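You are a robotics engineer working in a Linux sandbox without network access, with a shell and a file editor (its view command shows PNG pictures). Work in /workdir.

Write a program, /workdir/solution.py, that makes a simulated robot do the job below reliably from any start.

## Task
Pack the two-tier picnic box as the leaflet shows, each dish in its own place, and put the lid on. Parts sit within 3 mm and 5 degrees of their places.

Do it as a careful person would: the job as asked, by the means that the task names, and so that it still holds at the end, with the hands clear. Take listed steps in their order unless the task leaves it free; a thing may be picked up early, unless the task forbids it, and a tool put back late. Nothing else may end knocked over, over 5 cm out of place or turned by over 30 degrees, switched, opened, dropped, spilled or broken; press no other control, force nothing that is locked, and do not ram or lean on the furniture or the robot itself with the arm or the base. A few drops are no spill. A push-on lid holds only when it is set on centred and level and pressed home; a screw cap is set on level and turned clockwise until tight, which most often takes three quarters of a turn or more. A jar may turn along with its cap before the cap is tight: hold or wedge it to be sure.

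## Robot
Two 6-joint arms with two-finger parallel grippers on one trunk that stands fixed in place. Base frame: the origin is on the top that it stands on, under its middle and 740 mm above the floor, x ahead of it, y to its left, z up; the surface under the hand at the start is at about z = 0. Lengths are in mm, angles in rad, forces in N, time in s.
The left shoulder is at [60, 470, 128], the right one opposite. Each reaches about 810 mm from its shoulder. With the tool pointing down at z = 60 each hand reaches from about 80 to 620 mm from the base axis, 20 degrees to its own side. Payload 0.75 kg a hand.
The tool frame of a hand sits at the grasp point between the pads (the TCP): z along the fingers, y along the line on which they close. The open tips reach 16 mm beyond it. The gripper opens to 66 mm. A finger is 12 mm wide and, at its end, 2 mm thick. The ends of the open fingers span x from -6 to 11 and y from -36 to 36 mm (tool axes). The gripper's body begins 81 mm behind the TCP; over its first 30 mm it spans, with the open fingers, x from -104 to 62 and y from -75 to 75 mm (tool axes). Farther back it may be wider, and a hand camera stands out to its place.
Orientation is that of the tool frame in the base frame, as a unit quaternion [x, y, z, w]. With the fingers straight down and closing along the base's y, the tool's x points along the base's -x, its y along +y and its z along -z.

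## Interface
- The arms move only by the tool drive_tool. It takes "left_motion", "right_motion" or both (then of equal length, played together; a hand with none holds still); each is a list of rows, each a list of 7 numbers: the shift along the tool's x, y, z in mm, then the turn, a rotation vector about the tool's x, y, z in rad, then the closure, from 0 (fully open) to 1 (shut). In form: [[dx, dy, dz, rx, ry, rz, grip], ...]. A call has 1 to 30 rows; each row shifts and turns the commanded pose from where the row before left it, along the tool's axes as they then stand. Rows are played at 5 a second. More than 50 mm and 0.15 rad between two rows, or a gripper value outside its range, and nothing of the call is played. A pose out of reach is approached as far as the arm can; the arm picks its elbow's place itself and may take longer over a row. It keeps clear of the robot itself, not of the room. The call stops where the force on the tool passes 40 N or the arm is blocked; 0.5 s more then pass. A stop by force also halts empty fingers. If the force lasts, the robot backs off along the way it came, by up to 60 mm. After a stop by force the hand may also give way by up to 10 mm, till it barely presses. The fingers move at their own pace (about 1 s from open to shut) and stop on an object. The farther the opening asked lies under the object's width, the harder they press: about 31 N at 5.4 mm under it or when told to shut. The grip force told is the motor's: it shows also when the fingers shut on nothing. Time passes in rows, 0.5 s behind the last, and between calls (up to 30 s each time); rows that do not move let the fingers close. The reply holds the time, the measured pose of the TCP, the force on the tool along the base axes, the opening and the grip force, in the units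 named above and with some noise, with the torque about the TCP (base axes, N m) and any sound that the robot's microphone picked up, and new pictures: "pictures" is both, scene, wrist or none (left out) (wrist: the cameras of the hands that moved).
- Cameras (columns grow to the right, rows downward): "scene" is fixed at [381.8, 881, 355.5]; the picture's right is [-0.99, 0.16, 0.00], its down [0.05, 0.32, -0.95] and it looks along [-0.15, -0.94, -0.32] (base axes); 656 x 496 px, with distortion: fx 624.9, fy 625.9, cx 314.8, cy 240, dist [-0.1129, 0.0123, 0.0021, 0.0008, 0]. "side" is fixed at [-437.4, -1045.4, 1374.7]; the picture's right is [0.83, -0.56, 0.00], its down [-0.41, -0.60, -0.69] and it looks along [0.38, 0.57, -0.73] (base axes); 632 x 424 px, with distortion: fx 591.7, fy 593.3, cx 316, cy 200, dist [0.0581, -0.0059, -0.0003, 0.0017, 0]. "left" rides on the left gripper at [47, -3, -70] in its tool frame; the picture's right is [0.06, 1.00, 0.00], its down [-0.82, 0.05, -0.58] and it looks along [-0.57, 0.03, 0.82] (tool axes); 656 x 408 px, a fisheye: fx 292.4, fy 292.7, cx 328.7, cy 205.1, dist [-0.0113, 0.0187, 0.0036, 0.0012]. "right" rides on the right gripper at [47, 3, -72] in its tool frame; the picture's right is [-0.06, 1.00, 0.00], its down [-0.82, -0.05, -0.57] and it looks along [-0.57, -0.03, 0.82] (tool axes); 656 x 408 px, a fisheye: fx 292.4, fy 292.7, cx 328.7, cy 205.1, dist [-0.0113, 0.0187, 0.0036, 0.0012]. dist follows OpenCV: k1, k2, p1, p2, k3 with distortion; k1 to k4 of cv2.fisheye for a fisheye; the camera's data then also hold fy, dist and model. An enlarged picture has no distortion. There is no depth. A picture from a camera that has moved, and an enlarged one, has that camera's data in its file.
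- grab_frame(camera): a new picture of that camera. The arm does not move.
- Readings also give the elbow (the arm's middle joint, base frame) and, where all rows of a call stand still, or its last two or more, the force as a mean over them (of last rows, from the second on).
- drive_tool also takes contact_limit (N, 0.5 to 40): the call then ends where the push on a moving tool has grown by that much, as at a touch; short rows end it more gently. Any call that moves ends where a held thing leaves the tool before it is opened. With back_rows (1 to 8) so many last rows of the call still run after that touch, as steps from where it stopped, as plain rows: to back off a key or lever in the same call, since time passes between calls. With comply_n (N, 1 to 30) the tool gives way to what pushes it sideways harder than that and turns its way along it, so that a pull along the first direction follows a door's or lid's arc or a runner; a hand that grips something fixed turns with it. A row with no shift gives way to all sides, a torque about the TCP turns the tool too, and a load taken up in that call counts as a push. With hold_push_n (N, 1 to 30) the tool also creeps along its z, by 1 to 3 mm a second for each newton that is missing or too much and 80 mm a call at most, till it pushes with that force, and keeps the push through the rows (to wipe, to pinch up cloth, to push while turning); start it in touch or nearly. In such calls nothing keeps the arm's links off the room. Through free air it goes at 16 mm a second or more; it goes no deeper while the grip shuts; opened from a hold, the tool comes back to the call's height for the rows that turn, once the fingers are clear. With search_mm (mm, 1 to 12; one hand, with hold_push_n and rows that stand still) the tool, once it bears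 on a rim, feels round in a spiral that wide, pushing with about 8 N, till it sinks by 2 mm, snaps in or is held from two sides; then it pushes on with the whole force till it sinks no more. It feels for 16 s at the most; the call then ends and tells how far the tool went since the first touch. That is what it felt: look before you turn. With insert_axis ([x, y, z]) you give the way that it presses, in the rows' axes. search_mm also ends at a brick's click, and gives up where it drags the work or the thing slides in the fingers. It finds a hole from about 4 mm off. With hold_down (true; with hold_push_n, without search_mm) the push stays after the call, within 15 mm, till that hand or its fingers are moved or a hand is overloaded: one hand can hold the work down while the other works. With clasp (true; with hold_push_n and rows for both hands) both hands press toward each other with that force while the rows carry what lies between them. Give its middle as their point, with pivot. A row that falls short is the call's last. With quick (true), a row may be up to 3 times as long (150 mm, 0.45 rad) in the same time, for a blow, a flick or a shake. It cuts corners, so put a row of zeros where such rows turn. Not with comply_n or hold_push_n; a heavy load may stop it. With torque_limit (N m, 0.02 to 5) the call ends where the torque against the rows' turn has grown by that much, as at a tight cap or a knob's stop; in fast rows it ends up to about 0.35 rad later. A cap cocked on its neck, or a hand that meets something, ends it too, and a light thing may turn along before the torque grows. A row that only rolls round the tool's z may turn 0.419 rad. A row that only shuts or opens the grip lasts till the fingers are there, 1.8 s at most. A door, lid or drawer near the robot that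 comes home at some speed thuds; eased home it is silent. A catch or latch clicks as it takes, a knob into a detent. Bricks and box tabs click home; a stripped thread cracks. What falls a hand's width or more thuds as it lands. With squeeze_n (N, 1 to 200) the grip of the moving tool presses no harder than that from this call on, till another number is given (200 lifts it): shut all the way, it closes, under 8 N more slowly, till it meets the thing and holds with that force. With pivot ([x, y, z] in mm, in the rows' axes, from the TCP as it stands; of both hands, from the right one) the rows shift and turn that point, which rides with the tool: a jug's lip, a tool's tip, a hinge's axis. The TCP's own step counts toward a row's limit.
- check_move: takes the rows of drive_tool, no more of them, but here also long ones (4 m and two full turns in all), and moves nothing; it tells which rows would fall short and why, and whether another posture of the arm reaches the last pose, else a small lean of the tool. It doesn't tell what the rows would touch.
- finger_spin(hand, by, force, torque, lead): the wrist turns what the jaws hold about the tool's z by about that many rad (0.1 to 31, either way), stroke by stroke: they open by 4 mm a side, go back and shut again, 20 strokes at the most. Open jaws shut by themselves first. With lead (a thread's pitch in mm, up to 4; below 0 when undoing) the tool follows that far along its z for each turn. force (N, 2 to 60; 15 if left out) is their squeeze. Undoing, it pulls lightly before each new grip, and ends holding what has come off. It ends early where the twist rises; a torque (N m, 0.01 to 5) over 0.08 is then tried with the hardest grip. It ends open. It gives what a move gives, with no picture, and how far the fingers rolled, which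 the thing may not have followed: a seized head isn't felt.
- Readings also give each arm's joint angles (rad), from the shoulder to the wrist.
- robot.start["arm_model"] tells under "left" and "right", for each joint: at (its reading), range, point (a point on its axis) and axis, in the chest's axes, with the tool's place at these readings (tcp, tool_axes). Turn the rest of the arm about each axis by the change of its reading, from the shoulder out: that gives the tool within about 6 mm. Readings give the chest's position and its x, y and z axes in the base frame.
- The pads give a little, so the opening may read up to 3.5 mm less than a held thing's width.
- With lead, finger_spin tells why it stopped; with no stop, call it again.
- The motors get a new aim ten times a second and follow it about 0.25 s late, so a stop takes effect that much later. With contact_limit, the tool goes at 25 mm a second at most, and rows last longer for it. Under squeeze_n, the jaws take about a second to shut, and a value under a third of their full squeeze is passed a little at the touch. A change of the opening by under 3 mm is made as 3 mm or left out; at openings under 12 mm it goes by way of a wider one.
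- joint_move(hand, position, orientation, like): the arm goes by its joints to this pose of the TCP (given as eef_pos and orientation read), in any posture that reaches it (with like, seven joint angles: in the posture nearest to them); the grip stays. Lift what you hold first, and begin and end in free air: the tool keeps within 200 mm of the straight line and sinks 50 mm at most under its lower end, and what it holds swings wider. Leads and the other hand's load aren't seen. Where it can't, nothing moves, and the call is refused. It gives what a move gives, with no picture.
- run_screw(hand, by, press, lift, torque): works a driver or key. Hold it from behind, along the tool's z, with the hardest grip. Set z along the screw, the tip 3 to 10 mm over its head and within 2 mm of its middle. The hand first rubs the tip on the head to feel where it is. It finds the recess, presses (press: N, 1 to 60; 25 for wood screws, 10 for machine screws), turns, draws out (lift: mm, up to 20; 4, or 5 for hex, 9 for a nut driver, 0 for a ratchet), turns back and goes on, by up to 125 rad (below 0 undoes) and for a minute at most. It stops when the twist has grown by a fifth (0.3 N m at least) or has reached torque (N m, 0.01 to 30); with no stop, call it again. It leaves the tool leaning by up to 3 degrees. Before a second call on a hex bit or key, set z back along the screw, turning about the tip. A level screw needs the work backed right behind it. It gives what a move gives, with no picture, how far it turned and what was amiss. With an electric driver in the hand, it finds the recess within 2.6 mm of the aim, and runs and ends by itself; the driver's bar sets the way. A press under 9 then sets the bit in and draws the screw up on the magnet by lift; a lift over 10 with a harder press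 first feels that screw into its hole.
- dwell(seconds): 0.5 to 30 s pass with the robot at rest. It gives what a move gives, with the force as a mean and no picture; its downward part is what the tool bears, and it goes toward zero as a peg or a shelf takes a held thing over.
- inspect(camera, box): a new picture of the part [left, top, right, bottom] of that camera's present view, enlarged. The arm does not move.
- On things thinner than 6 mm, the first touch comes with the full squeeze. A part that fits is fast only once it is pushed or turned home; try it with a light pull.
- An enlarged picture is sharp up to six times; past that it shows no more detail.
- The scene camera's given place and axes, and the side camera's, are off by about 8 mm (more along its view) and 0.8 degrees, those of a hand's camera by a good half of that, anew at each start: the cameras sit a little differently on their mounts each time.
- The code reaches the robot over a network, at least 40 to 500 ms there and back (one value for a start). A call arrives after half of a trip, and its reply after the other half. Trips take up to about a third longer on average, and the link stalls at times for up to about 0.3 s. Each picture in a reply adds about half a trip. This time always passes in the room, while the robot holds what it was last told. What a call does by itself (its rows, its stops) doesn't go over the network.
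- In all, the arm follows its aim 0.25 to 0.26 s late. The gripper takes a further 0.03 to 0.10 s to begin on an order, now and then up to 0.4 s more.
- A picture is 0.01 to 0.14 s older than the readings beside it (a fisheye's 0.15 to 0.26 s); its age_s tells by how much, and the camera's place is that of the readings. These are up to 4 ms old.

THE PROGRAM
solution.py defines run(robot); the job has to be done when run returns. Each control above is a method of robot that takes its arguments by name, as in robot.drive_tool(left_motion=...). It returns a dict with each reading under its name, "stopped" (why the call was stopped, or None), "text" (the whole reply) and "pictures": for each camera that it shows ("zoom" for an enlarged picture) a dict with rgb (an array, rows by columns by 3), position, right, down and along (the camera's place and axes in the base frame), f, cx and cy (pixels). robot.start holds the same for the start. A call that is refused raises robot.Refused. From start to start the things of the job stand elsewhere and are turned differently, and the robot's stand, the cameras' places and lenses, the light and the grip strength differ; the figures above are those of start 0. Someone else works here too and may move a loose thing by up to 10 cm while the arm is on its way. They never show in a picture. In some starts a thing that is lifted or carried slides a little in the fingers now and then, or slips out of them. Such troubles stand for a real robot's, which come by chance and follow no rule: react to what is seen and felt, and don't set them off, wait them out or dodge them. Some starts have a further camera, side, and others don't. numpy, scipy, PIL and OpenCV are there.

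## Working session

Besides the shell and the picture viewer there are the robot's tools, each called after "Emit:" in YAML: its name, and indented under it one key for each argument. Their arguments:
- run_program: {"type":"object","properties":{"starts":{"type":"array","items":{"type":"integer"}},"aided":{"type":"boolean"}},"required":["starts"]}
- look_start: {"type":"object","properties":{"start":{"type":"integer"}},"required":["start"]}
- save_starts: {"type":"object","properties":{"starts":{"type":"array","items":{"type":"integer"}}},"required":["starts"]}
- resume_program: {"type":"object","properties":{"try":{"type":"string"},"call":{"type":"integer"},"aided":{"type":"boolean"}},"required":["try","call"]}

Start 0 reads:
time: 0.0
left_eef_pos: [373.5, 189.0, 219.5]
left_orientation: [0.0, 1.0, 0.005, -0.006]
left_wrist_force: [0.1, -0.3, -0.4]
left_moment: [-0.01, 0.04, 0.0]
left_gripper_width: 65.9
left_gripper_force: 0.1
left_joint angles: [0.731, 0.223, 0.0, 1.307, 0.0, 1.627, 0.73]
left_elbow: [153.0, 387.1, 407.2]
right_eef_pos: [332.0, -123.7, 220.2]
right_orientation: [0.0, 1.0, -0.006, -0.003]
right_wrist_force: [-0.9, 0.1, 0.9]
right_moment: [-0.01, -0.02, -0.02]
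right_gripper_width: 65.9
right_gripper_force: 0.1
right_joint angles: [0.906, 0.291, 0.0, 1.206, -0.002, 1.656, 0.906]
right_elbow: [149.1, -356.9, 398.1]
chest position: [-0.2, -0.1, 128.0]
chest axes: [[1.0, 0.0004, 0.0], [-0.0004, 1.0, 0.0], [0.0, 0.0, 1.0]]
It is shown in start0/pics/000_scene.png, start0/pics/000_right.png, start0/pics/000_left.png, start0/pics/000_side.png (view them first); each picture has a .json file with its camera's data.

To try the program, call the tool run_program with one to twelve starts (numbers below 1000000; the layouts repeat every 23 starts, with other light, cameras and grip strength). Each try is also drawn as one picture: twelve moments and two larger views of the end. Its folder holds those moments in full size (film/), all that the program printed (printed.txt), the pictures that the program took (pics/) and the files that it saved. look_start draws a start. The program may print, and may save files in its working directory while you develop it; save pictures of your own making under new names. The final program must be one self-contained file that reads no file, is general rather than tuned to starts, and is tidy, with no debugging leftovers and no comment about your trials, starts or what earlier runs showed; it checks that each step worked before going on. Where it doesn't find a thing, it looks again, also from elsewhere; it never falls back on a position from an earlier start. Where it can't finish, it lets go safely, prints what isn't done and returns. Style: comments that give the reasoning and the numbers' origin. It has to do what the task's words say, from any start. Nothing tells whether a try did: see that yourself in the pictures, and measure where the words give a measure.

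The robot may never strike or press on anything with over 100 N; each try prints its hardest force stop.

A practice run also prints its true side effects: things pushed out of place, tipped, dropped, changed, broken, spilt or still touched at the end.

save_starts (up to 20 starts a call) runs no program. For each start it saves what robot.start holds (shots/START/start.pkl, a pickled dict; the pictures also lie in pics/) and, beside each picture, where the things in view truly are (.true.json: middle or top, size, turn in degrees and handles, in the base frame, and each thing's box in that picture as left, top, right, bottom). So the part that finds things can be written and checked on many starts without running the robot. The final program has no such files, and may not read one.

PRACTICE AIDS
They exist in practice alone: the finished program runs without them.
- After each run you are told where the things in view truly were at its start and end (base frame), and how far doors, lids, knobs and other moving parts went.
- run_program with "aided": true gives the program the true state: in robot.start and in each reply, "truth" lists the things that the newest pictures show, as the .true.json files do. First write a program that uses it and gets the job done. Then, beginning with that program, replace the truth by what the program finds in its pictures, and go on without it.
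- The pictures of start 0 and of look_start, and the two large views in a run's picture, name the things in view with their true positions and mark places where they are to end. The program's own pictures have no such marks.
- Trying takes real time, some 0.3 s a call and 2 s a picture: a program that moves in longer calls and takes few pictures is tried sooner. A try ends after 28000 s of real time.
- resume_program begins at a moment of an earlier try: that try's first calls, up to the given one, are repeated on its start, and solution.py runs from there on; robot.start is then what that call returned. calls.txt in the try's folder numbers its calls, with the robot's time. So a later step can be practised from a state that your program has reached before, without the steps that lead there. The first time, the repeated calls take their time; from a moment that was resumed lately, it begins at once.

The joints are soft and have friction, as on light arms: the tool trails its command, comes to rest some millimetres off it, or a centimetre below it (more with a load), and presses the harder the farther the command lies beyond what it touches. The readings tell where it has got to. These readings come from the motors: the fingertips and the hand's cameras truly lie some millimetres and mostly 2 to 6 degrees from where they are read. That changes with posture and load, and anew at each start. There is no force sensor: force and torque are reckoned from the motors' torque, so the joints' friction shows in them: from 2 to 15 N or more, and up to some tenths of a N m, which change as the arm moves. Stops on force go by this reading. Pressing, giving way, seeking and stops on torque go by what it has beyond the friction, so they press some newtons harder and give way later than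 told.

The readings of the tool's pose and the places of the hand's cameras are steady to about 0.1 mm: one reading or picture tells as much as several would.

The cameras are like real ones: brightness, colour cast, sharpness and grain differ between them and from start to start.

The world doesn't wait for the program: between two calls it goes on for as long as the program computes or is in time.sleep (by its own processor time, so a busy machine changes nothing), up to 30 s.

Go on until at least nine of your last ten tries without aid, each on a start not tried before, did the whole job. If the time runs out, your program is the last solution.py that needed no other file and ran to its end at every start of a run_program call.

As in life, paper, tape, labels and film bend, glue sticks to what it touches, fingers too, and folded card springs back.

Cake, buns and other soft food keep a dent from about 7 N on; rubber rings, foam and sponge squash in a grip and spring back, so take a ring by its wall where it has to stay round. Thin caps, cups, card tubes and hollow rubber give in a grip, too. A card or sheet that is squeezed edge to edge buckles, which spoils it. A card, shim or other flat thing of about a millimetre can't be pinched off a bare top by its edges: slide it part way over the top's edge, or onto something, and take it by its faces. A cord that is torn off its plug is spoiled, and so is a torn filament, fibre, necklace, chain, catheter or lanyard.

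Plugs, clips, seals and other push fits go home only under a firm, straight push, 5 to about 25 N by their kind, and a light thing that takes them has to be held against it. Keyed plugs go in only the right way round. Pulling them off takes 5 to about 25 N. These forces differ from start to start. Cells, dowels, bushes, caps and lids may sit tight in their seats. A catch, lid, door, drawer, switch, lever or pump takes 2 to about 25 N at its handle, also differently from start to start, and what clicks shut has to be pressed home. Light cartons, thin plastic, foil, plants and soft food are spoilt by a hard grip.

```bash
cd /workdir; ls -laR . | head -50; for f in start0/pics/*.json; do echo $f; cat $f; echo; done; nproc; free -g; python3 -V
```

```text
.:
total 16
drwxr-xr-x  4 agent agent 4096 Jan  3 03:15 .
drwxr-xr-x 22 root  root  4096 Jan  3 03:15 ..
drwxr-xr-x  2 agent agent 4096 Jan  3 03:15 pics
drwxr-xr-x  3 agent agent 4096 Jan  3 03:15 start0

./pics:
total 8
drwxr-xr-x 2 agent agent 4096 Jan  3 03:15 .
drwxr-xr-x 4 agent agent 4096 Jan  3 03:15 ..

./start0:
total 12
drwxr-xr-x 3 agent agent 4096 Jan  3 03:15 .
drwxr-xr-x 4 agent agent 4096 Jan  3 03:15 ..
drwxr-xr-x 2 agent agent 4096 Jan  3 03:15 pics

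./start0/pics:
total 1664
drwxr-xr-x 2 agent agent   4096 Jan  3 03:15 .
drwxr-xr-x 3 agent agent   4096 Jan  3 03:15 ..
-rw-r--r-- 1 agent agent    271 Jan  1  1970 000_left.json
-rw-r--r-- 1 agent agent 331287 Jan  1  1970 000_left.png
-rw-r--r-- 1 agent agent    273 Jan  1  1970 000_right.json
-rw-r--r-- 1 agent agent 413667 Jan  1  1970 000_right.png
-rw-r--r-- 1 agent agent    273 Jan  1  1970 000_scene.json
-rw-r--r-- 1 agent agent 508684 Jan  1  1970 000_scene.png
-rw-r--r-- 1 agent agent    278 Jan  1  1970 000_side.json
-rw-r--r-- 1 agent agent 419739 Jan  1  1970 000_side.png
start0/pics/000_left.json
{"position": [328.5, 186.3, 291.0], "right": [-0.0595, 0.9981, 0.0115], "down": [0.8236, 0.0426, 0.5656], "along": [0.5641, 0.0431, -0.8246], "f": 292.4, "cx": 328.7, "cy": 205.1, "fy": 292.7, "dist": [-0.0113, 0.0187, 0.0036, 0.0012], "model": "fisheye", "age_s": 0.175}
start0/pics/000_right.json
{"position": [284.0, -120.1, 292.9], "right": [0.0609, 0.9981, -0.0121], "down": [0.8203, -0.0431, 0.5704], "along": [0.5688, -0.0447, -0.8213], "f": 292.4, "cx": 328.7, "cy": 205.1, "fy": 292.7, "dist": [-0.0113, 0.0187, 0.0036, 0.0012], "model": "fisheye", "age_s": 0.18}
start0/pics/000_scene.json
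{"position": [381.8, 881.0, 355.5], "right": [-0.9876, 0.1572, 0.0], "down": [0.0504, 0.3163, -0.9473], "along": [-0.1489, -0.9355, -0.3203], "f": 624.9, "cx": 314.8, "cy": 240.0, "fy": 625.9, "dist": [-0.1129, 0.0123, 0.0021, 0.0008, 0], "model": "radial", "age_s": 0.076}
start0/pics/000_side.json
{"position": [-437.4, -1045.4, 1374.7], "right": [0.8301, -0.5576, 0.0], "down": [-0.4057, -0.6039, -0.6861], "along": [0.3826, 0.5695, -0.7275], "f": 591.7, "cx": 316.0, "cy": 200.0, "fy": 593.3, "dist": [0.0581, -0.0059, -0.0003, 0.0017, 0], "model": "radial", "age_s": 0.065}
2
               total        used        free      shared  buff/cache   available
Mem:               3           0           3           0           0           3
Swap:              0           0           0
Python 3.13.15
```

View /workdir/start0/pics/000_scene.png

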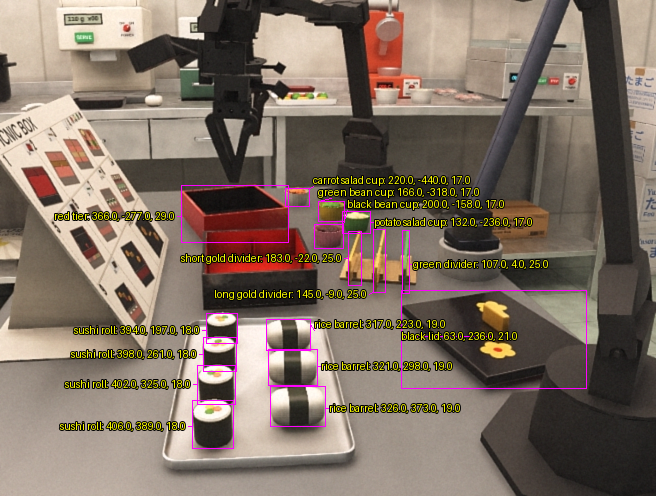

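View /workdir/start0/pics/000_right.png

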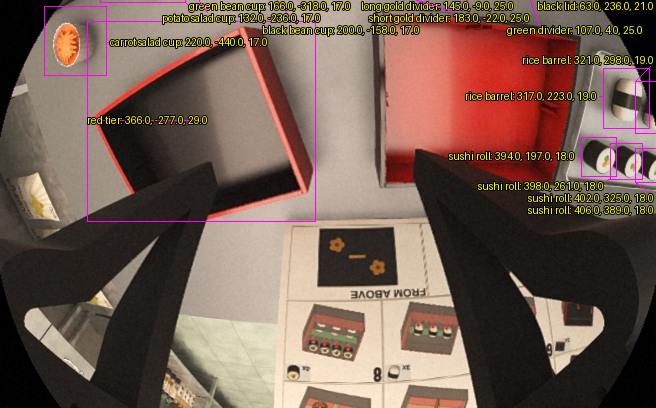

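View /workdir/start0/pics/000_left.png

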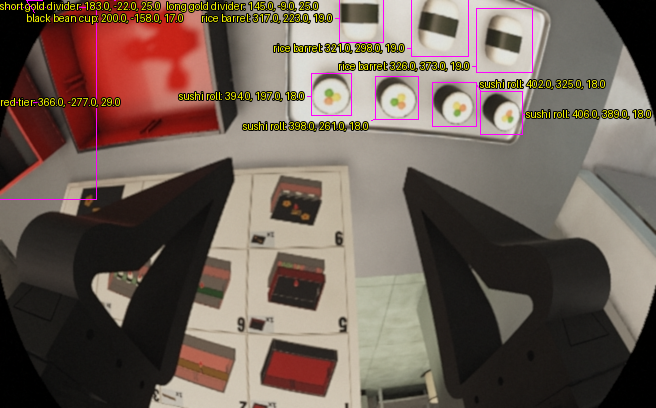

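View /workdir/start0/pics/000_side.png

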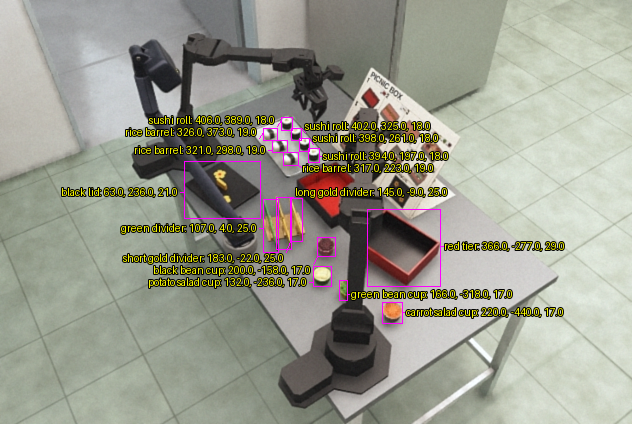

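Emit:
save_starts:
  starts: [0,1,2,3,4,5,6,7,8,9,10,11,12,13,14,15,16,17,18,19]

```text
shots/0: start.pkl, pics/000_scene.true.json, pics/000_right.true.json, pics/000_left.true.json, pics/000_side.true.json
shots/1: start.pkl, pics/000_scene.true.json, pics/000_right.true.json, pics/000_left.true.json, pics/000_side.true.json
shots/2: start.pkl, pics/000_scene.true.json, pics/000_right.true.json, pics/000_left.true.json, pics/000_side.true.json
shots/3: start.pkl, pics/000_scene.true.json, pics/000_right.true.json, pics/000_left.true.json, pics/000_side.true.json
shots/4: start.pkl, pics/000_scene.true.json, pics/000_right.true.json, pics/000_left.true.json, pics/000_side.true.json
shots/5: start.pkl, pics/000_scene.true.json, pics/000_right.true.json, pics/000_left.true.json, pics/000_side.true.json
shots/6: start.pkl, pics/000_scene.true.json, pics/000_right.true.json, pics/000_left.true.json, pics/000_side.true.json
shots/7: start.pkl, pics/000_scene.true.json, pics/000_right.true.json, pics/000_left.true.json, pics/000_side.true.json
shots/8: start.pkl, pics/000_scene.true.json, pics/000_right.true.json, pics/000_left.true.json, pics/000_side.true.json
shots/9: start.pkl, pics/000_scene.true.json, pics/000_right.true.json, pics/000_left.true.json, pics/000_side.true.json
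shots/10: start.pkl, pics/000_scene.true.json, pics/000_right.true.json, pics/000_left.true.json, pics/000_side.true.json
shots/11: start.pkl, pics/000_scene.true.json, pics/000_right.true.json, pics/000_left.true.json, pics/000_side.true.json
shots/12: start.pkl, pics/000_scene.true.json, pics/000_right.true.json, pics/000_left.true.json, pics/000_side.true.json
shots/13: start.pkl, pics/000_scene.true.json, pics/000_right.true.json, pics/000_left.true.json, pics/000_side.true.json
shots/14: start.pkl, pics/000_scene.true.json, pics/000_right.true.json, pics/000_left.true.json, pics/000_side.true.json
shots/15: start.pkl, pics/000_scene.true.json, pics/000_right.true.json, pics/000_left.true.json, pics/000_side.true.json
shots/16: start.pkl, pics/000_scene.true.json, pics/000_right.true.json, pics/000_left.true.json, pics/000_side.true.json
shots/17: start.pkl, pics/000_scene.true.json, pics/000_right.true.json, pics/000_left.true.json, pics/000_side.true.json
shots/18: start.pkl, pics/000_scene.true.json, pics/000_right.true.json, pics/000_left.true.json, pics/000_side.true.json
shots/19: start.pkl, pics/000_scene.true.json, pics/000_right.true.json, pics/000_left.true.json, pics/000_side.true.json
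```

Emit:
save_starts:
  starts: [20,21,22]

```text
shots/20: start.pkl, pics/000_scene.true.json, pics/000_right.true.json, pics/000_left.true.json, pics/000_side.true.json
shots/21: start.pkl, pics/000_scene.true.json, pics/000_right.true.json, pics/000_left.true.json, pics/000_side.true.json
shots/22: start.pkl, pics/000_scene.true.json, pics/000_right.true.json, pics/000_left.true.json, pics/000_side.true.json
```

```bash
cd /workdir; ls shots/0 shots/0/pics; cat shots/0/pics/000_scene.true.json; echo; cat shots/0/pics/000_side.true.json | head -c 1500; python3 -c "
import pickle
s=pickle.load(open('shots/0/start.pkl','rb'))
for k,v in s.items():
    if k=='pictures':
        for c,p in v.items(): print(c,{a:(b if a!='rgb' else b.shape) for a,b in p.items()})
    else: print(k,repr(v))
"; pip list 2>/dev/null; which gcc g++ cc
```

```text
shots/0:
pics
start.pkl

shots/0/pics:
000_left.json
000_left.png
000_left.true.json
000_right.json
000_right.png
000_right.true.json
000_scene.json
000_scene.png
000_scene.true.json
000_side.json
000_side.png
000_side.true.json
{"time_s": 0.0, "things": [{"name": "red tier", "centre": [366.0, -277.0, 29.0], "size": [196.0, 156.0, 58.0], "yaw": -76.0, "tilt": 0, "foot_top_z": [0.0, 58.0], "box": [181, 185, 288, 242]}, {"name": "black lid", "centre": [63.0, 236.0, 21.0], "size": [196.0, 156.0, 42.0], "yaw": -79.0, "tilt": 0, "foot_top_z": [0.0, 42.0], "box": [401, 290, 586, 388]}, {"name": "long gold divider", "centre": [145.0, -9.0, 25.0], "size": [185.0, 4.0, 38.0], "yaw": -109.0, "tilt": 0, "foot_top_z": [6.0, 44.0], "box": [373, 229, 385, 292]}, {"name": "short gold divider", "centre": [183.0, -22.0, 25.0], "size": [145.0, 4.0, 38.0], "yaw": -109.0, "tilt": 0, "foot_top_z": [6.0, 44.0], "box": [348, 231, 361, 285]}, {"name":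 "green divider", "centre": [107.0, 4.0, 25.0], "size": [185.0, 4.0, 38.0], "yaw": -109.0, "tilt": 0, "foot_top_z": [6.0, 44.0], "box": [402, 230, 409, 293]}, {"name": "black bean cup", "centre": [200.0, -158.0, 17.0], "size": [52.0, 52.0, 34.0], "yaw": 83.0, "tilt": 0, "foot_top_z": [0.0, 34.0], "box": [314, 224, 343, 248]}, {"name": "green bean cup", "centre": [166.0, -318.0, 17.0], "size": [52.0, 52.0, 34.0], "yaw": 89.0, "tilt": 0, "foot_top_z": [0.0, 34.0], "box": [318, 201, 344, 221]}, {"name": "potato salad cup", "centre": [132.0, -236.0, 17.0], "size": [52.0, 52.0, 34.0], "yaw": 77.0, "tilt": 0, "foot_top_z": [0.0, 34.0], "box": [342, 211, 370, 233]}, {"name": "carrot salad cup", "centre": [220.0, -440.0, 17.0], "size": [52.0, 52.0, 34.0], "yaw": 90.0, "tilt": 0, "foot_top_z": [0.0, 34.0], "box": [285, 188, 309, 206]}, {"name": "rice barrel", "centre": [317.0, 223.0, 19.0], "size": [32.0, 52.0, 31.0], "yaw": -90.0, "tilt": 0, "foot_top_z": [4.0, 35.0], "box": [266, 319, 310, 350]}, {"name": "rice barrel", "centre": [321.0, 298.0, 19.0], "size": [32.0, 52.0, 31.0], "yaw": -97.0, "tilt": 0, "foot_top_z": [4.0, 35.0], "box": [268, 349, 317, 385]}, {"name": "rice barrel", "centre": [326.0, 373.0, 19.0], "size": [32.0, 52.0, 31.0], "yaw": -92.0, "tilt": 0, "foot_top_z": [4.0, 35.0], "box": [270, 386, 325, 426]}, {"name": "sushi roll", "centre": [394.0, 197.0, 18.0], "size": [36.0, 36.0, 28.0], "yaw": 86.0, "tilt": 0, "foot_top_z": [4.0, 32.0], "box": [206, 313, 237, 343]}, {"name": "sushi roll", "centre": [398.0, 261.0, 18.0], "size": [36.0, 36.0, 28.0], "yaw": 156.0, "tilt": 0, "foot_top_z": [4.0, 32.0], "box": [203, 337, 236, 371]}, {"name": "sushi roll", "centre": [402.0, 325.0, 18.0], "size": [36.0, 36.0, 28.0], "yaw": -134.0, "tilt": 0, "foot_top_z": [4.0, 32.0],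 "box": [197, 365, 235, 404]}, {"name": "sushi roll", "centre": [406.0, 389.0, 18.0], "size": [36.0, 36.0, 28.0], "yaw": -64.0, "tilt": 0, "foot_top_z": [4.0, 32.0], "box": [192, 400, 233, 448]}]}
{"time_s": 0.0, "things": [{"name": "red tier", "centre": [366.0, -277.0, 29.0], "size": [196.0, 156.0, 58.0], "yaw": -76.0, "tilt": 0, "foot_top_z": [0.0, 58.0], "box": [367, 209, 440, 286]}, {"name": "black lid", "centre": [63.0, 236.0, 21.0], "size": [196.0, 156.0, 42.0], "yaw": -79.0, "tilt": 0, "foot_top_z": [0.0, 42.0], "box": [184, 161, 260, 218]}, {"name": "long gold divider", "centre": [145.0, -9.0, 25.0], "size": [185.0, 4.0, 38.0], "yaw": -109.0, "tilt": 0, "foot_top_z": [6.0, 44.0], "box": [276, 197, 291, 249]}, {"name": "short gold divider", "centre": [183.0, -22.0, 25.0], "size": [145.0, 4.0, 38.0], "yaw": -109.0, "tilt": 0, "foot_top_z": [6.0, 44.0], "box": [290, 198, 302, 241]}, {"name": "green divider", "centre": [107.0, 4.0, 25.0], "size": [185.0, 4.0, 38.0], "yaw": -109.0, "tilt": 0, "foot_top_z": [6.0, 44.0], "box": [263, 199, 278, 252]}, {"name": "black bean cup", "centre": [200.0, -158.0, 17.0], "size": [52.0, 52.0, 34.0], "yaw": 83.0, "tilt": 0, "foot_top_z": [0.0, 34.0], "box": [317, 237, 335, 256]}, {"name": "green bean cup", "centre": [166.0, -318.0, 17.0], "size": [52.0, 52.0, 34.0], "yaw": 89.0, "tilt": 0, "foot_top_z": [0.0, 34.0], "box": [339, 280, 347, 300]}, {"name": "potato salad cup", "centre": [132.0, -236.0, 17.0], "size": [52.0, 52.0, 34.0], "yaw": 77.0, "tilt": 0, "foot_top_z": [0.0, 34.0], "box": [313, 266, 331, 286]}, {"name": "carrot salad cup", "centre": [220.0, -440.0, 17.0], "size": [52.0, 52.0, 34.0], "yaw": 90.0, "tilt": 0, "foot_stopped None
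text 'time: 0.0\nleft_eef_pos: [373.5, 189.0, 219.5]\nleft_orientation: [0.0, 1.0, 0.005, -0.006]\nleft_wrist_force: [0.1, -0.3, -0.4]\nleft_moment: [-0.01, 0.04, 0.0]\nleft_gripper_width: 65.9\nleft_gripper_force: 0.1\nleft_joint angles: [0.731, 0.223, 0.0, 1.307, 0.0, 1.627, 0.73]\nleft_elbow: [153.0, 387.1, 407.2]\nright_eef_pos: [332.0, -123.7, 220.2]\nright_orientation: [0.0, 1.0, -0.006, -0.003]\nright_wrist_force: [-0.9, 0.1, 0.9]\nright_moment: [-0.01, -0.02, -0.02]\nright_gripper_width: 65.9\nright_gripper_force: 0.1\nright_joint angles: [0.906, 0.291, 0.0, 1.206, -0.002, 1.656, 0.906]\nright_elbow: [149.1, -356.9, 398.1]\nchest position: [-0.2, -0.1, 128.0]\nchest axes: [[1.0, 0.0004, 0.0], [-0.0004, 1.0, 0.0], [0.0, 0.0, 1.0]]'
time 0.0
left_eef_pos [373.5, 189.0, 219.5]
left_orientation [0.0, 1.0, 0.005, -0.006]
left_wrist_force [0.1, -0.3, -0.4]
left_moment [-0.01, 0.04, 0.0]
left_gripper_width 65.9
left_gripper_force 0.1
left_joint angles [0.731, 0.223, 0.0, 1.307, 0.0, 1.627, 0.73]
left_elbow [153.0, 387.1, 407.2]
right_eef_pos [332.0, -123.7, 220.2]
right_orientation [0.0, 1.0, -0.006, -0.003]
right_wrist_force [-0.9, 0.1, 0.9]
right_moment [-0.01, -0.02, -0.02]
right_gripper_width 65.9
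right_gripper_force 0.1
right_joint angles [0.906, 0.291, 0.0, 1.206, -0.002, 1.656, 0.906]
right_elbow [149.1, -356.9, 398.1]
chest position [-0.2, -0.1, 128.0]
chest axes [[1.0, 0.0004, 0.0], [-0.0004, 1.0, 0.0], [0.0, 0.0, 1.0]]
scene {'position': array([381.8, 881. , 355.5]), 'right': array([-0.9876,  0.1572,  0.    ]), 'down': array([ 0.0504,  0.3163, -0.9473]), 'along': array([-0.1489, -0.9355, -0.3203]), 'f': 624.9, 'cx': 314.8, 'cy': 240.0, 'fy': 625.9, 'dist': array([-0.1129,  0.0123,  0.0021,  0.0008,  0.    ]), 'model': 'radial', 'age_s': 0.076, 'rgb': (496, 656, 3)}
right {'position': array([ 284. , -120.1,  292.9]), 'right': array([ 0.0609,  0.9981, -0.0121]), 'down': array([ 0.8203, -0.0431,  0.5704]), 'along': array([ 0.5688, -0.0447, -0.8213]), 'f': 292.4, 'cx': 328.7, 'cy': 205.1, 'fy': 292.7, 'dist': array([-0.0113,  0.0187,  0.0036,  0.0012]), 'model': 'fisheye', 'age_s': 0.18, 'rgb': (408, 656, 3)}
left {'position': array([328.5, 186.3, 291. ]), 'right': array([-0.0595,  0.9981,  0.0115]), 'down': array([0.8236, 0.0426, 0.5656]), 'along': array([ 0.5641,  0.0431, -0.8246]), 'f': 292.4, 'cx': 328.7, 'cy': 205.1, 'fy': 292.7, 'dist': array([-0.0113,  0.0187,  0.0036,  0.0012]), 'model': 'fisheye', 'age_s': 0.175, 'rgb': (408, 656, 3)}
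side {'position': array([ -437.4, -1045.4,  1374.7]), 'right': array([ 0.8301, -0.5576,  0.    ]), 'down': array([-0.4057, -0.6039, -0.6861]), 'along': array([ 0.3826,  0.5695, -0.7275]), 'f': 591.7, 'cx': 316.0, 'cy': 200.0, 'fy': 593.3, 'dist': array([ 0.0581, -0.0059, -0.0003,  0.0017,  0.    ]), 'model': 'radial', 'age_s': 0.065, 'rgb': (424, 632, 3)}
arm_model {'left': {'at': [0.73112, 0.2241, 0.0, 1.30673, 0.00017, 1.62734, 0.73007], 'range': [[-3.05433, 3.05433], [-1.81514, 1.22173], [0.0, 0.0], [0.03491, 3.10669], [-3.05433, 3.05433], [-1.8326, 2.19911], [-3.05433, 3.05433]], 'point': [[60.0, 470.0, -48.0], [60.0, 470.0, 0.0], [60.0, 470.0, 0.0], [152.8, 386.7, 279.3], [301.6, 253.3, 287.3], [376.0, 186.6, 291.3], [374.7, 187.7, 186.6]], 'axis': [[0.0, 0.0, -1.0], [0.6677, 0.7444, 0.0], [0.0, 0.0, 0.0], [0.6677, 0.7444, 0.0], [-0.7438, 0.6672, -0.0399], [0.6677, 0.7444, -0.0002], [0.0125, -0.0109, 0.9999]], 'slides': [False, False, False, False, False, False, False], 'tcp': [373.6, 188.7, 91.6], 'tool_axes': [[-0.9999, 0.0003, 0.0117], [0.0004, 0.9999, 0.0109], [-0.0117, 0.0109, -0.9999]]}, 'right': {'at': [0.906, 0.29217, 0.0, 1.20602, -0.00192, 1.65667, 0.90617], 'range': [[-3.05433, 3.05433], [-1.81514, 1.22173], [0.0, 0.0], [0.03491, 3.10669], [-3.05433, 3.05433], [-1.8326, 2.19911], [-3.05433, 3.05433]], 'point': [[60.0, -470.0, -48.0], [60.0, -470.0, 0.0], [60.0, -470.0, 0.0], [148.5, -357.1, 270.2], [271.5, -200.1, 284.7], [333.1, -121.6, 291.9], [332.4, -122.8, 187.2]], 'axis': [[0.0, 0.0, 1.0], [-0.7871, 0.6169, 0.0], [0.0, 0.0, 0.0], [-0.7871, 0.6169, 0.0], [0.6153, 0.785, 0.0725], [-0.787, 0.617, -0.0019], [-0.0067, -0.0118, -0.9999]], 'slides': [False, False, False, False, False, False, False], 'tcp': [331.8, -124.0, 92.2], 'tool_axes': [[-1.0, 0.0011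, 0.0059], [0.001, 0.9999, -0.0118], [-0.006, -0.0118, -0.9999]]}}which: no gcc in (/usr/local/sbin:/usr/local/bin:/usr/sbin:/usr/bin:/sbin:/bin)
which: no g++ in (/usr/local/sbin:/usr/local/bin:/usr/sbin:/usr/bin:/sbin:/bin)
which: no cc in (/usr/local/sbin:/usr/local/bin:/usr/sbin:/usr/bin:/sbin:/bin)
```

```bash
cd /workdir; python3 -c "
import cv2, numpy, scipy, PIL; print(cv2.__version__, numpy.__version__, scipy.__version__, PIL.__version__)
try:
    import matplotlib; print('mpl')
except Exception as e: print(e)
"
cat > /workdir/mont.py <<'E'
import cv2,numpy as np,sys
def mont(ims,cols,out,scale=1):
    ims=[cv2.imread(i) if isinstance(i,str) else i for i in ims]
    h=max(i.shape[0] for i in ims);w=max(i.shape[1] for i in ims)
    rows=(len(ims)+cols-1)//cols
    M=np.zeros((rows*h,cols*w,3),np.uint8)
    for k,i in enumerate(ims):
        M[k//cols*h:k//cols*h+i.shape[0],k%cols*w:k%cols*w+i.shape[1]]=i
    if scale!=1: M=cv2.resize(M,None,fx=scale,fy=scale,interpolation=cv2.INTER_AREA if scale<1 else cv2.INTER_CUBIC)
    cv2.imwrite(out,M)
if __name__=='__main__':
    mont(sys.argv[4:],int(sys.argv[2]),sys.argv[1],float(sys.argv[3]))
E
mkdir -p v; python3 mont.py v/a.png 3 1 shots/{1,2,3,4,5,6}/pics/000_scene.png; python3 mont.py v/b.png 3 1 shots/{1,2,3,4,5,6}/pics/000_side.png
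python3 - <<'E'
import json,pickle
for s in range(23):
    T={}
    for c in ['scene','side','left','right']:
        try: d=json.load(open(f'shots/{s}/pics/000_{c}.true.json'))
        except: continue
        for t in d['things']:
            T[(t['name'],tuple(t['centre']))]=t
    st=pickle.load(open(f'shots/{s}/start.pkl','rb'))
    print(s,list(st['pictures']),st['pictures']['scene']['position'],st['left_eef_pos'],st['right_eef_pos'],st['arm_model']['left']['point'][1],st['chest position'])
    if s<8:
        print('   ','; '.join(f"{k[0]} {k[1][0]:.0f},{k[1][1]:.0f} y{t['yaw']:.0f}" for k,t in sorted(T.items())))
E
```

```text
4.12.0 2.3.5 1.16.1 12.3.0
No module named 'matplotlib'
0 ['scene', 'right', 'left', 'side'] [381.8 881.  355.5] [373.5, 189.0, 219.5] [332.0, -123.7, 220.2] [60.0, 470.0, 0.0] [-0.2, -0.1, 128.0]
    black bean cup 200,-158 y83; black lid 63,236 y-79; carrot salad cup 220,-440 y90; green bean cup 166,-318 y89; green divider 107,4 y-109; long gold divider 145,-9 y-109; potato salad cup 132,-236 y77; red tier 366,-277 y-76; rice barrel 317,223 y-90; rice barrel 321,298 y-97; rice barrel 326,373 y-92; short gold divider 183,-22 y-109; sushi roll 394,197 y86; sushi roll 398,261 y156; sushi roll 402,325 y-134; sushi roll 406,389 y-64
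1 ['scene', 'right', 'left', 'side'] [769.7 695.2 397.3] [320.1, 152.6, 249.8] [345.5, -78.6, 219.4] [60.0, 470.0, 0.0] [-0.1, -0.0, 127.8]
    black bean cup 206,-164 y85; black lid 67,245 y-91; carrot salad cup 210,-316 y114; green bean cup 125,-272 y71; green divider 123,28 y-77; long gold divider 162,37 y-77; potato salad cup 93,-124 y115; red tier 371,-274 y-79; rice barrel 300,196 y-94; rice barrel 311,270 y-101; rice barrel 322,344 y-96; short gold divider 201,46 y-77; sushi roll 376,164 y82; sushi roll 385,227 y152; sushi roll 394,291 y-138; sushi roll 403,354 y-68
2 ['scene', 'right', 'left', 'side'] [483.7 914.2 336. ] [360.6, 212.4, 221.2] [281.4, -71.1, 262.0] [60.0, 470.0, 0.0] [-0.2, -0.0, 128.1]
    black bean cup 208,-119 y97; black lid 148,251 y-102; carrot salad cup 78,-321 y73; green bean cup 225,-323 y94; green divider 100,29 y-115; long gold divider 136,12 y-115; potato salad cup 126,-198 y102; red tier 380,-249 y-79; rice barrel 353,231 y-86; rice barrel 353,306 y-93; rice barrel 353,381 y-88; short gold divider 172,-5 y-115; sushi roll 432,210 y90; sushi roll 432,274 y160; sushi roll 432,338 y-130; sushi roll 432,402 y-60
3 ['scene', 'right', 'left', 'side'] [-164.5 1094.   639.4] [305.4, 181.0, 296.4] [342.5, -87.8, 219.6] [60.0, 470.0, 0.0] [0.1, -0.0, 128.0]
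    black bean cup 225,-170 y91; black lid 113,244 y-90; carrot salad cup 307,-461 y86; green bean cup 209,-318 y86; green divider 125,-5 y-94; long gold divider 165,-8 y-94; potato salad cup 102,-194 y116; red tier 381,-231 y-101; rice barrel 323,345 y-84; rice barrel 328,270 y-89; rice barrel 332,196 y-82; short gold divider 205,-11 y-94; sushi roll 400,371 y-56; sushi roll 404,307 y-126; sushi roll 409,244 y164; sushi roll 413,180 y94
4 ['scene', 'right', 'left', 'side'] [-389.8 1448.8  734.8] [321.1, 149.6, 220.9] [282.8, -63.9, 248.4] [60.0, 470.0, 0.0] [-0.1, -0.3, 127.9]
    black bean cup 196,-145 y123; black lid 146,251 y-93; carrot salad cup 327,-468 y94; green bean cup 158,-327 y93; green divider 123,15 y-73; long gold divider 161,27 y-73; potato salad cup 98,-171 y114; red tier 355,-272 y-69; rice barrel 306,362 y-78; rice barrel 320,288 y-83; rice barrel 333,215 y-76; short gold divider 199,38 y-73; sushi roll 380,397 y-50; sushi roll 392,334 y-120; sushi roll 403,271 y170; sushi roll 415,209 y100
5 ['scene', 'right', 'left', 'side'] [-203.4 1124.5  612.6] [300.8, 188.3, 262.0] [275.5, -93.4, 276.4] [60.0, 470.0, 0.0] [0.1, -0.0, 127.9]
    black bean cup 136,-159 y122; black lid 122,248 y-99; carrot salad cup 248,-457 y64; green bean cup 107,-275 y62; green divider 136,30 y-97; long gold divider 175,25 y-97; potato salad cup 184,-282 y90; red tier 349,-257 y-75; rice barrel 306,248 y-92; rice barrel 314,322 y-99; rice barrel 322,397 y-94; short gold divider 215,20 y-97; sushi roll 382,218 y84; sushi roll 389,282 y154; sushi roll 396,345 y-136; sushi roll 403,409 y-66
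6 ['scene', 'right', 'left', 'side'] [ 760.9 1120.3  458.5] [293.7, 198.7, 297.8] [340.2, -100.0, 219.0] [60.0, 470.0, 0.0] [0.1, 0.1, 127.8]
    black bean cup 186,-164 y72; black lid 107,244 y-61; carrot salad cup 95,-328 y87; green bean cup 91,-211 y78; green divider 119,-12 y-108; long gold divider 157,-25 y-108; potato salad cup 216,-294 y83; red tier 388,-226 y-95; rice barrel 303,349 y-78; rice barrel 316,275 y-83; rice barrel 329,201 y-76; short gold divider 195,-37 y-108; sushi roll 377,384 y-50; sushi roll 388,321 y-120; sushi roll 399,258 y170; sushi roll 410,195 y100
7 ['scene', 'right', 'left', 'side'] [ 483.9 -860.9  343.8] [360.2, 265.7, 221.6] [343.1, -87.8, 219.2] [60.0, 470.0, 0.0] [0.0, -0.0, 127.9]
    black bean cup 207,-138 y109; black lid 114,255 y-72; carrot salad cup 192,-383 y106; green bean cup 110,-222 y120; green divider 132,9 y-80; long gold divider 171,16 y-80; potato salad cup 198,-287 y77; red tier 358,-255 y-93; rice barrel 323,214 y-88; rice barrel 325,289 y-95; rice barrel 327,364 y-90; short gold divider 211,23 y-80; sushi roll 401,190 y88; sushi roll 403,254 y158; sushi roll 405,318 y-132; sushi roll 407,382 y-62
8 ['scene', 'right', 'left', 'side'] [-328.  1405.7  783.8] [372.6, 191.2, 220.4] [317.6, -157.5, 265.1] [60.0, 470.0, 0.0] [-0.0, -0.1, 128.0]
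9 ['scene', 'right', 'left', 'side'] [ 655.  -668.2  528. ] [326.3, 262.6, 295.9] [347.5, -67.1, 219.6] [60.0, 470.0, 0.0] [-0.0, 0.1, 128.2]
10 ['scene', 'right', 'left', 'side'] [946.3 454.4 561.2] [348.5, 231.9, 248.0] [283.5, -63.5, 273.0] [60.0, 470.0, 0.0] [0.1, 0.2, 127.9]
11 ['scene', 'right', 'left', 'side'] [-361.  -675.1  514.2] [310.1, 172.0, 293.1] [345.8, -78.0, 219.6] [60.0, 470.0, 0.0] [0.1, -0.1, 128.0]
12 ['scene', 'right', 'left', 'side'] [684.9 751.  467.9] [320.0, 152.6, 221.1] [330.9, -126.2, 220.8] [60.0, 470.0, 0.0] [0.1, -0.1, 128.1]
13 ['scene', 'right', 'left', 'side'] [-319.3 -706.8  409.1] [360.9, 212.5, 220.9] [342.5, -91.2, 246.5] [60.0, 470.0, 0.0] [0.1, -0.1, 128.1]
14 ['scene', 'right', 'left', 'side'] [-205.8 1140.5  571.7] [291.2, 202.2, 269.4] [334.5, -117.2, 219.0] [60.0, 470.0, 0.0] [-0.1, -0.2, 128.1]
15 ['scene', 'right', 'left', 'side'] [902.8 581.1 496.8] [355.0, 221.7, 221.2] [339.4, -102.2, 219.5] [60.0, 470.0, 0.0] [-0.1, 0.1, 128.0]
16 ['scene', 'right', 'left', 'side'] [ 608.2 -808.1  544.6] [306.4, 178.4, 248.3] [278.4, -82.9, 258.1] [60.0, 470.0, 0.0] [-0.1, 0.1, 128.1]
17 ['scene', 'right', 'left', 'side'] [-289.7 -773.5  430.6] [325.2, 140.9, 220.3] [329.1, -131.6, 220.6] [60.0, 470.0, 0.0] [-0.0, 0.1, 128.1]
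18 ['scene', 'right', 'left', 'side'] [ 451.4 -955.2  360.8] [362.7, 209.3, 220.7] [282.2, -67.7, 262.3] [60.0, 470.0, 0.0] [0.1, 0.0, 128.1]
19 ['scene', 'right', 'left', 'side'] [-264.9 1088.7  689.9] [319.7, 152.3, 220.1] [395.6, -470.6, 214.8] [60.0, 470.0, 0.0] [0.1, -0.2, 128.0]
20 ['scene', 'right', 'left', 'side'] [296.1 876.6 425.7] [340.9, 243.6, 262.3] [348.8, -62.7, 219.3] [60.0, 470.0, 0.0] [0.2, -0.0, 128.2]
21 ['scene', 'right', 'left', 'side'] [-309.3  687.1  513.8] [356.0, 219.7, 221.0] [275.4, -91.1, 261.2] [60.0, 470.0, 0.0] [-0.2, 0.0, 128.0]
22 ['scene', 'right', 'left', 'side'] [-419.6 -699.9  402.8] [314.6, 163.9, 275.6] [327.8, -135.0, 253.8] [60.0, 470.0, 0.0] [-0.0, 0.1, 127.9]
```

View /workdir/v/a.png

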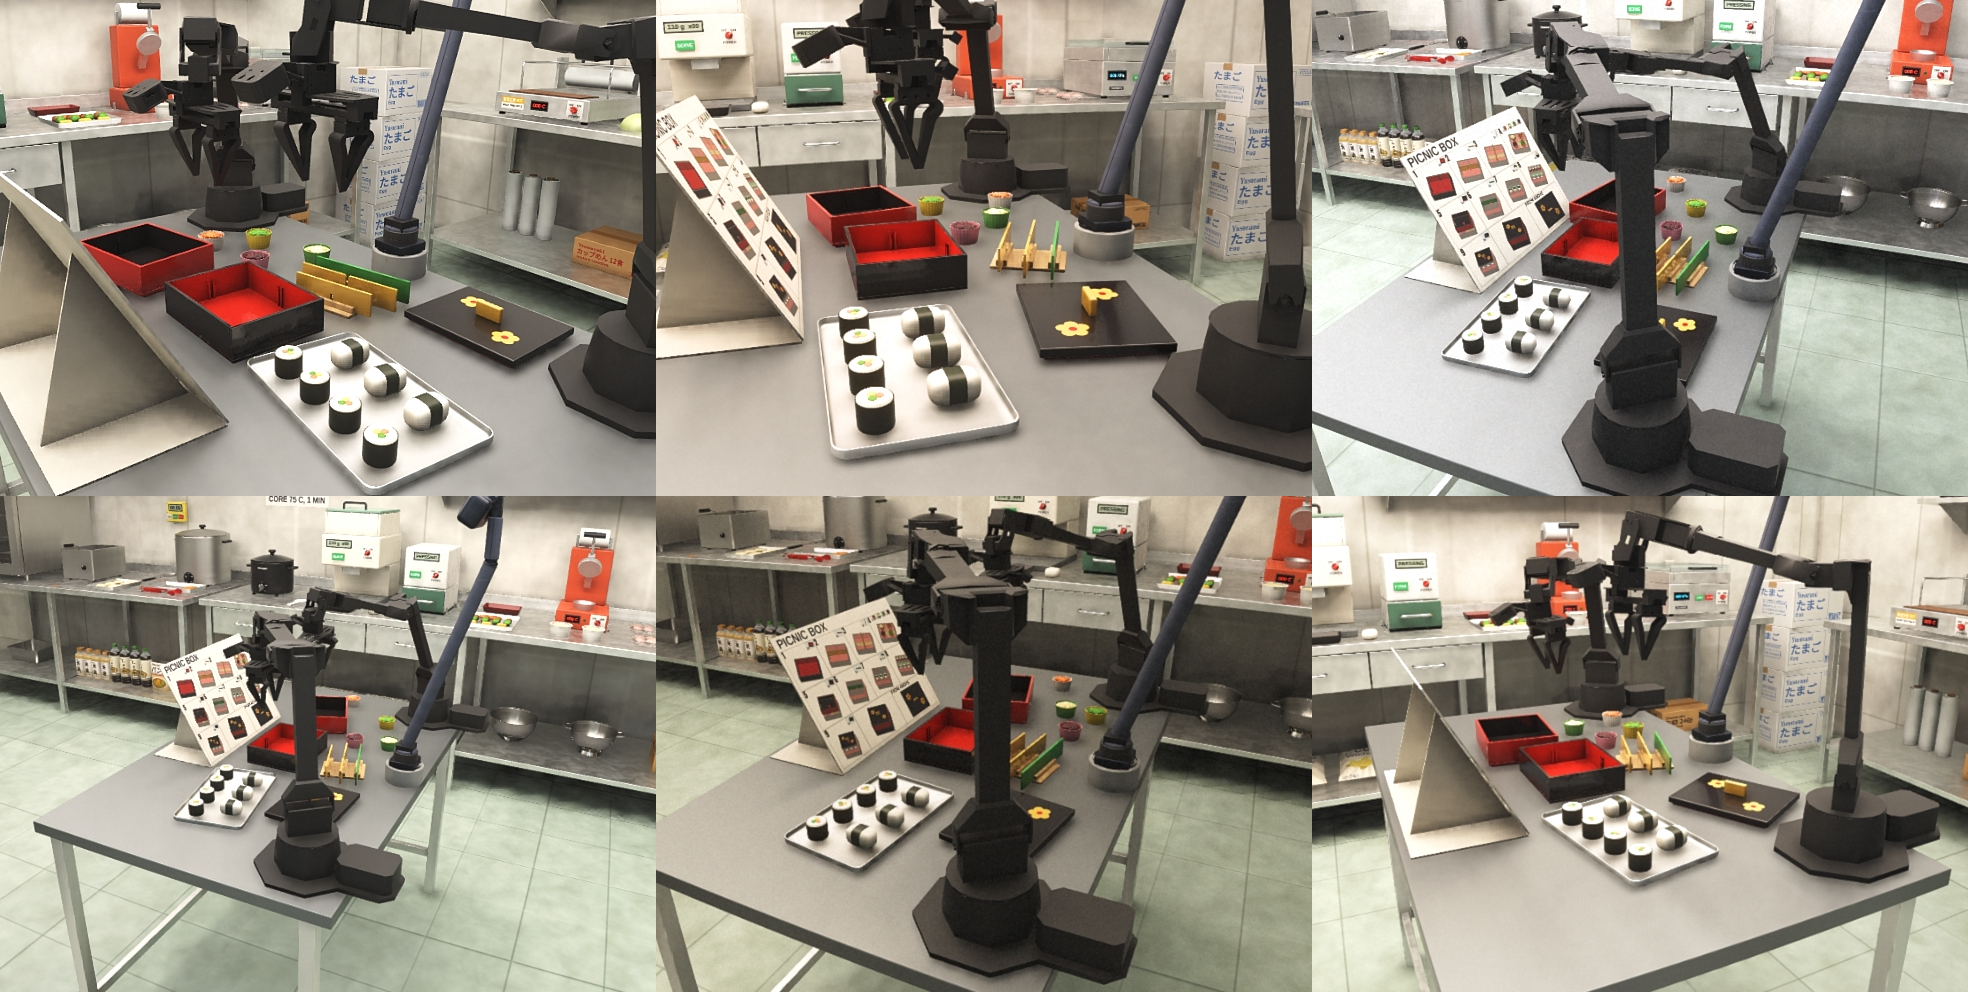

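View /workdir/v/b.png

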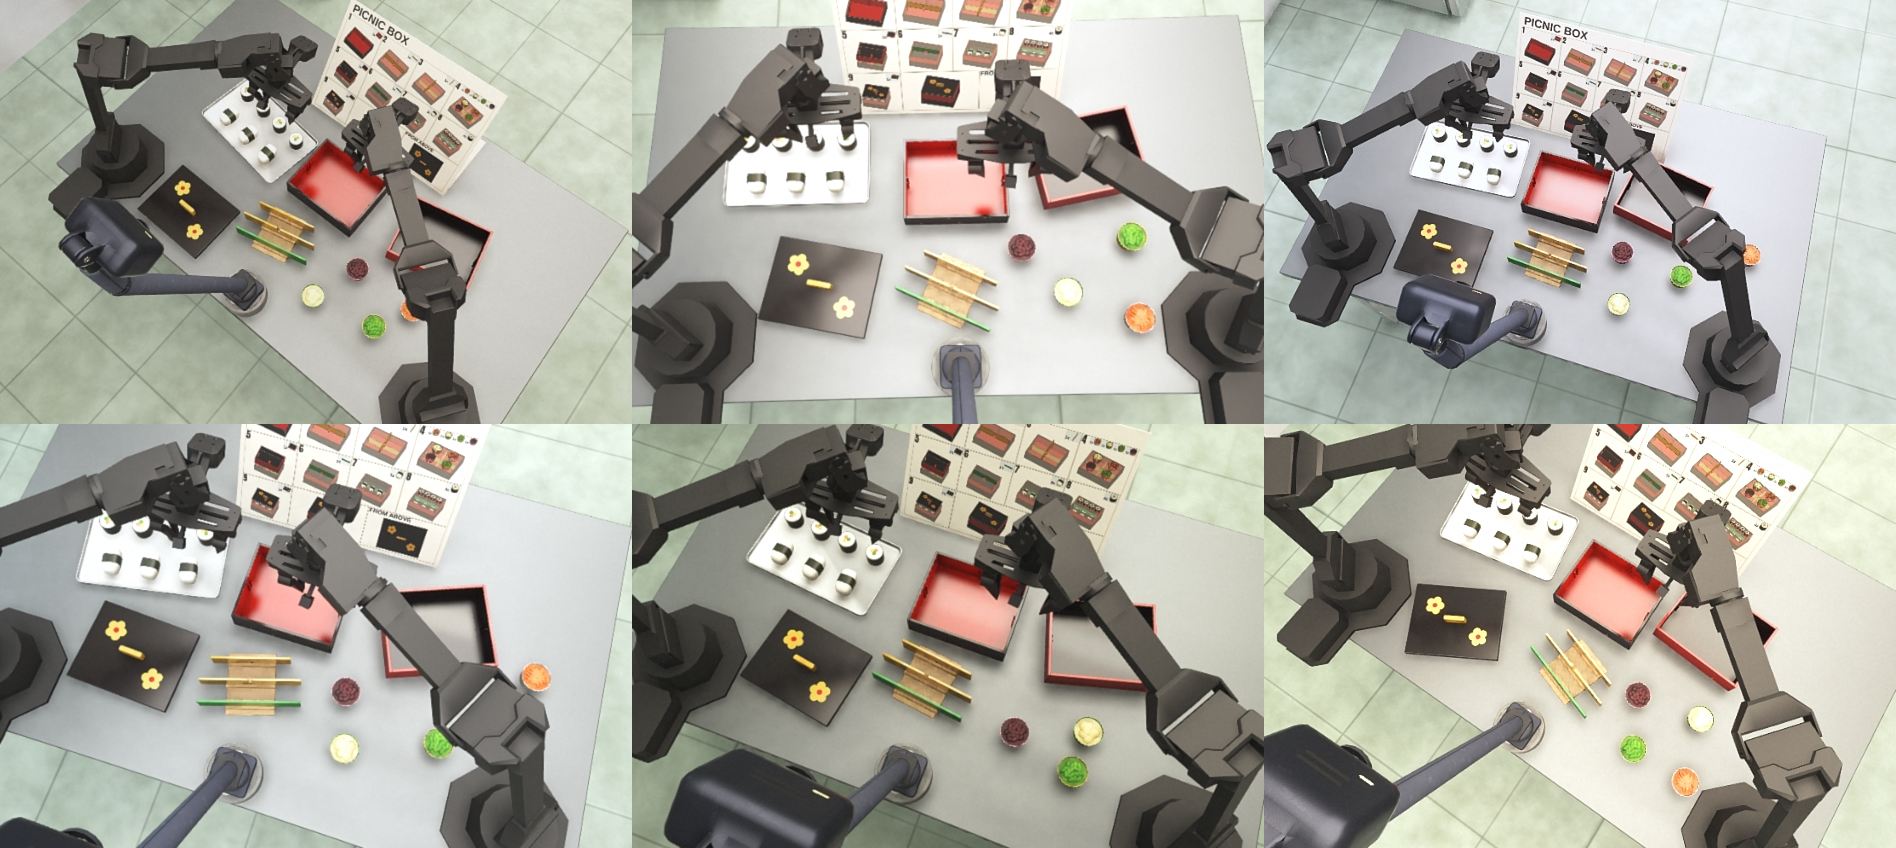

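```bash
cd /workdir; cat > solution.py <<'E'
import numpy as np, pickle
from scipy.spatial.transform import Rotation as Rot
def run(robot):
    s=robot.start
    print(s.keys())
    print(s.get('truth'))
    print([m for m in dir(robot) if not m.startswith('_')])
    # lift both, outwards
    r=robot.drive_tool(left_motion=[[20,25,-10,0,0,0,0]]*8, right_motion=[[20,-25,-10,0,0,0,0]]*8, pictures='both')
    print(r['text'])
    print(r.keys(), r['pictures'].keys())
    r=robot.grab_frame(camera='side')
    print(r['text'])
    r=robot.inspect(camera='side',box=[180,0,460,130])
    print(r['text'], {k:(v if k!='rgb' else v.shape) for k,v in r['pictures']['zoom'].items()})
    r=robot.inspect(camera='side',box=[250,120,400,240])
    r=robot.inspect(camera='side',box=[250,230,400,340])
    r=robot.inspect(camera='side',box=[380,90,540,220])
    r=robot.inspect(camera='scene',box=[170,200,330,310])
    r=robot.inspect(camera='scene',box=[320,200,420,290])
    r=robot.inspect(camera='scene',box=[140,170,280,260])
    r=robot.inspect(camera='scene',box=[340,260,540,380])
    r=robot.inspect(camera='scene',box=[260,170,370,250])
    r=robot.inspect(camera='left',box=[200,0,456,200])
    print(r['text'], {k:(v if k!='rgb' else v.shape) for k,v in r['pictures']['zoom'].items()})
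E
```

```text
(no output)
```

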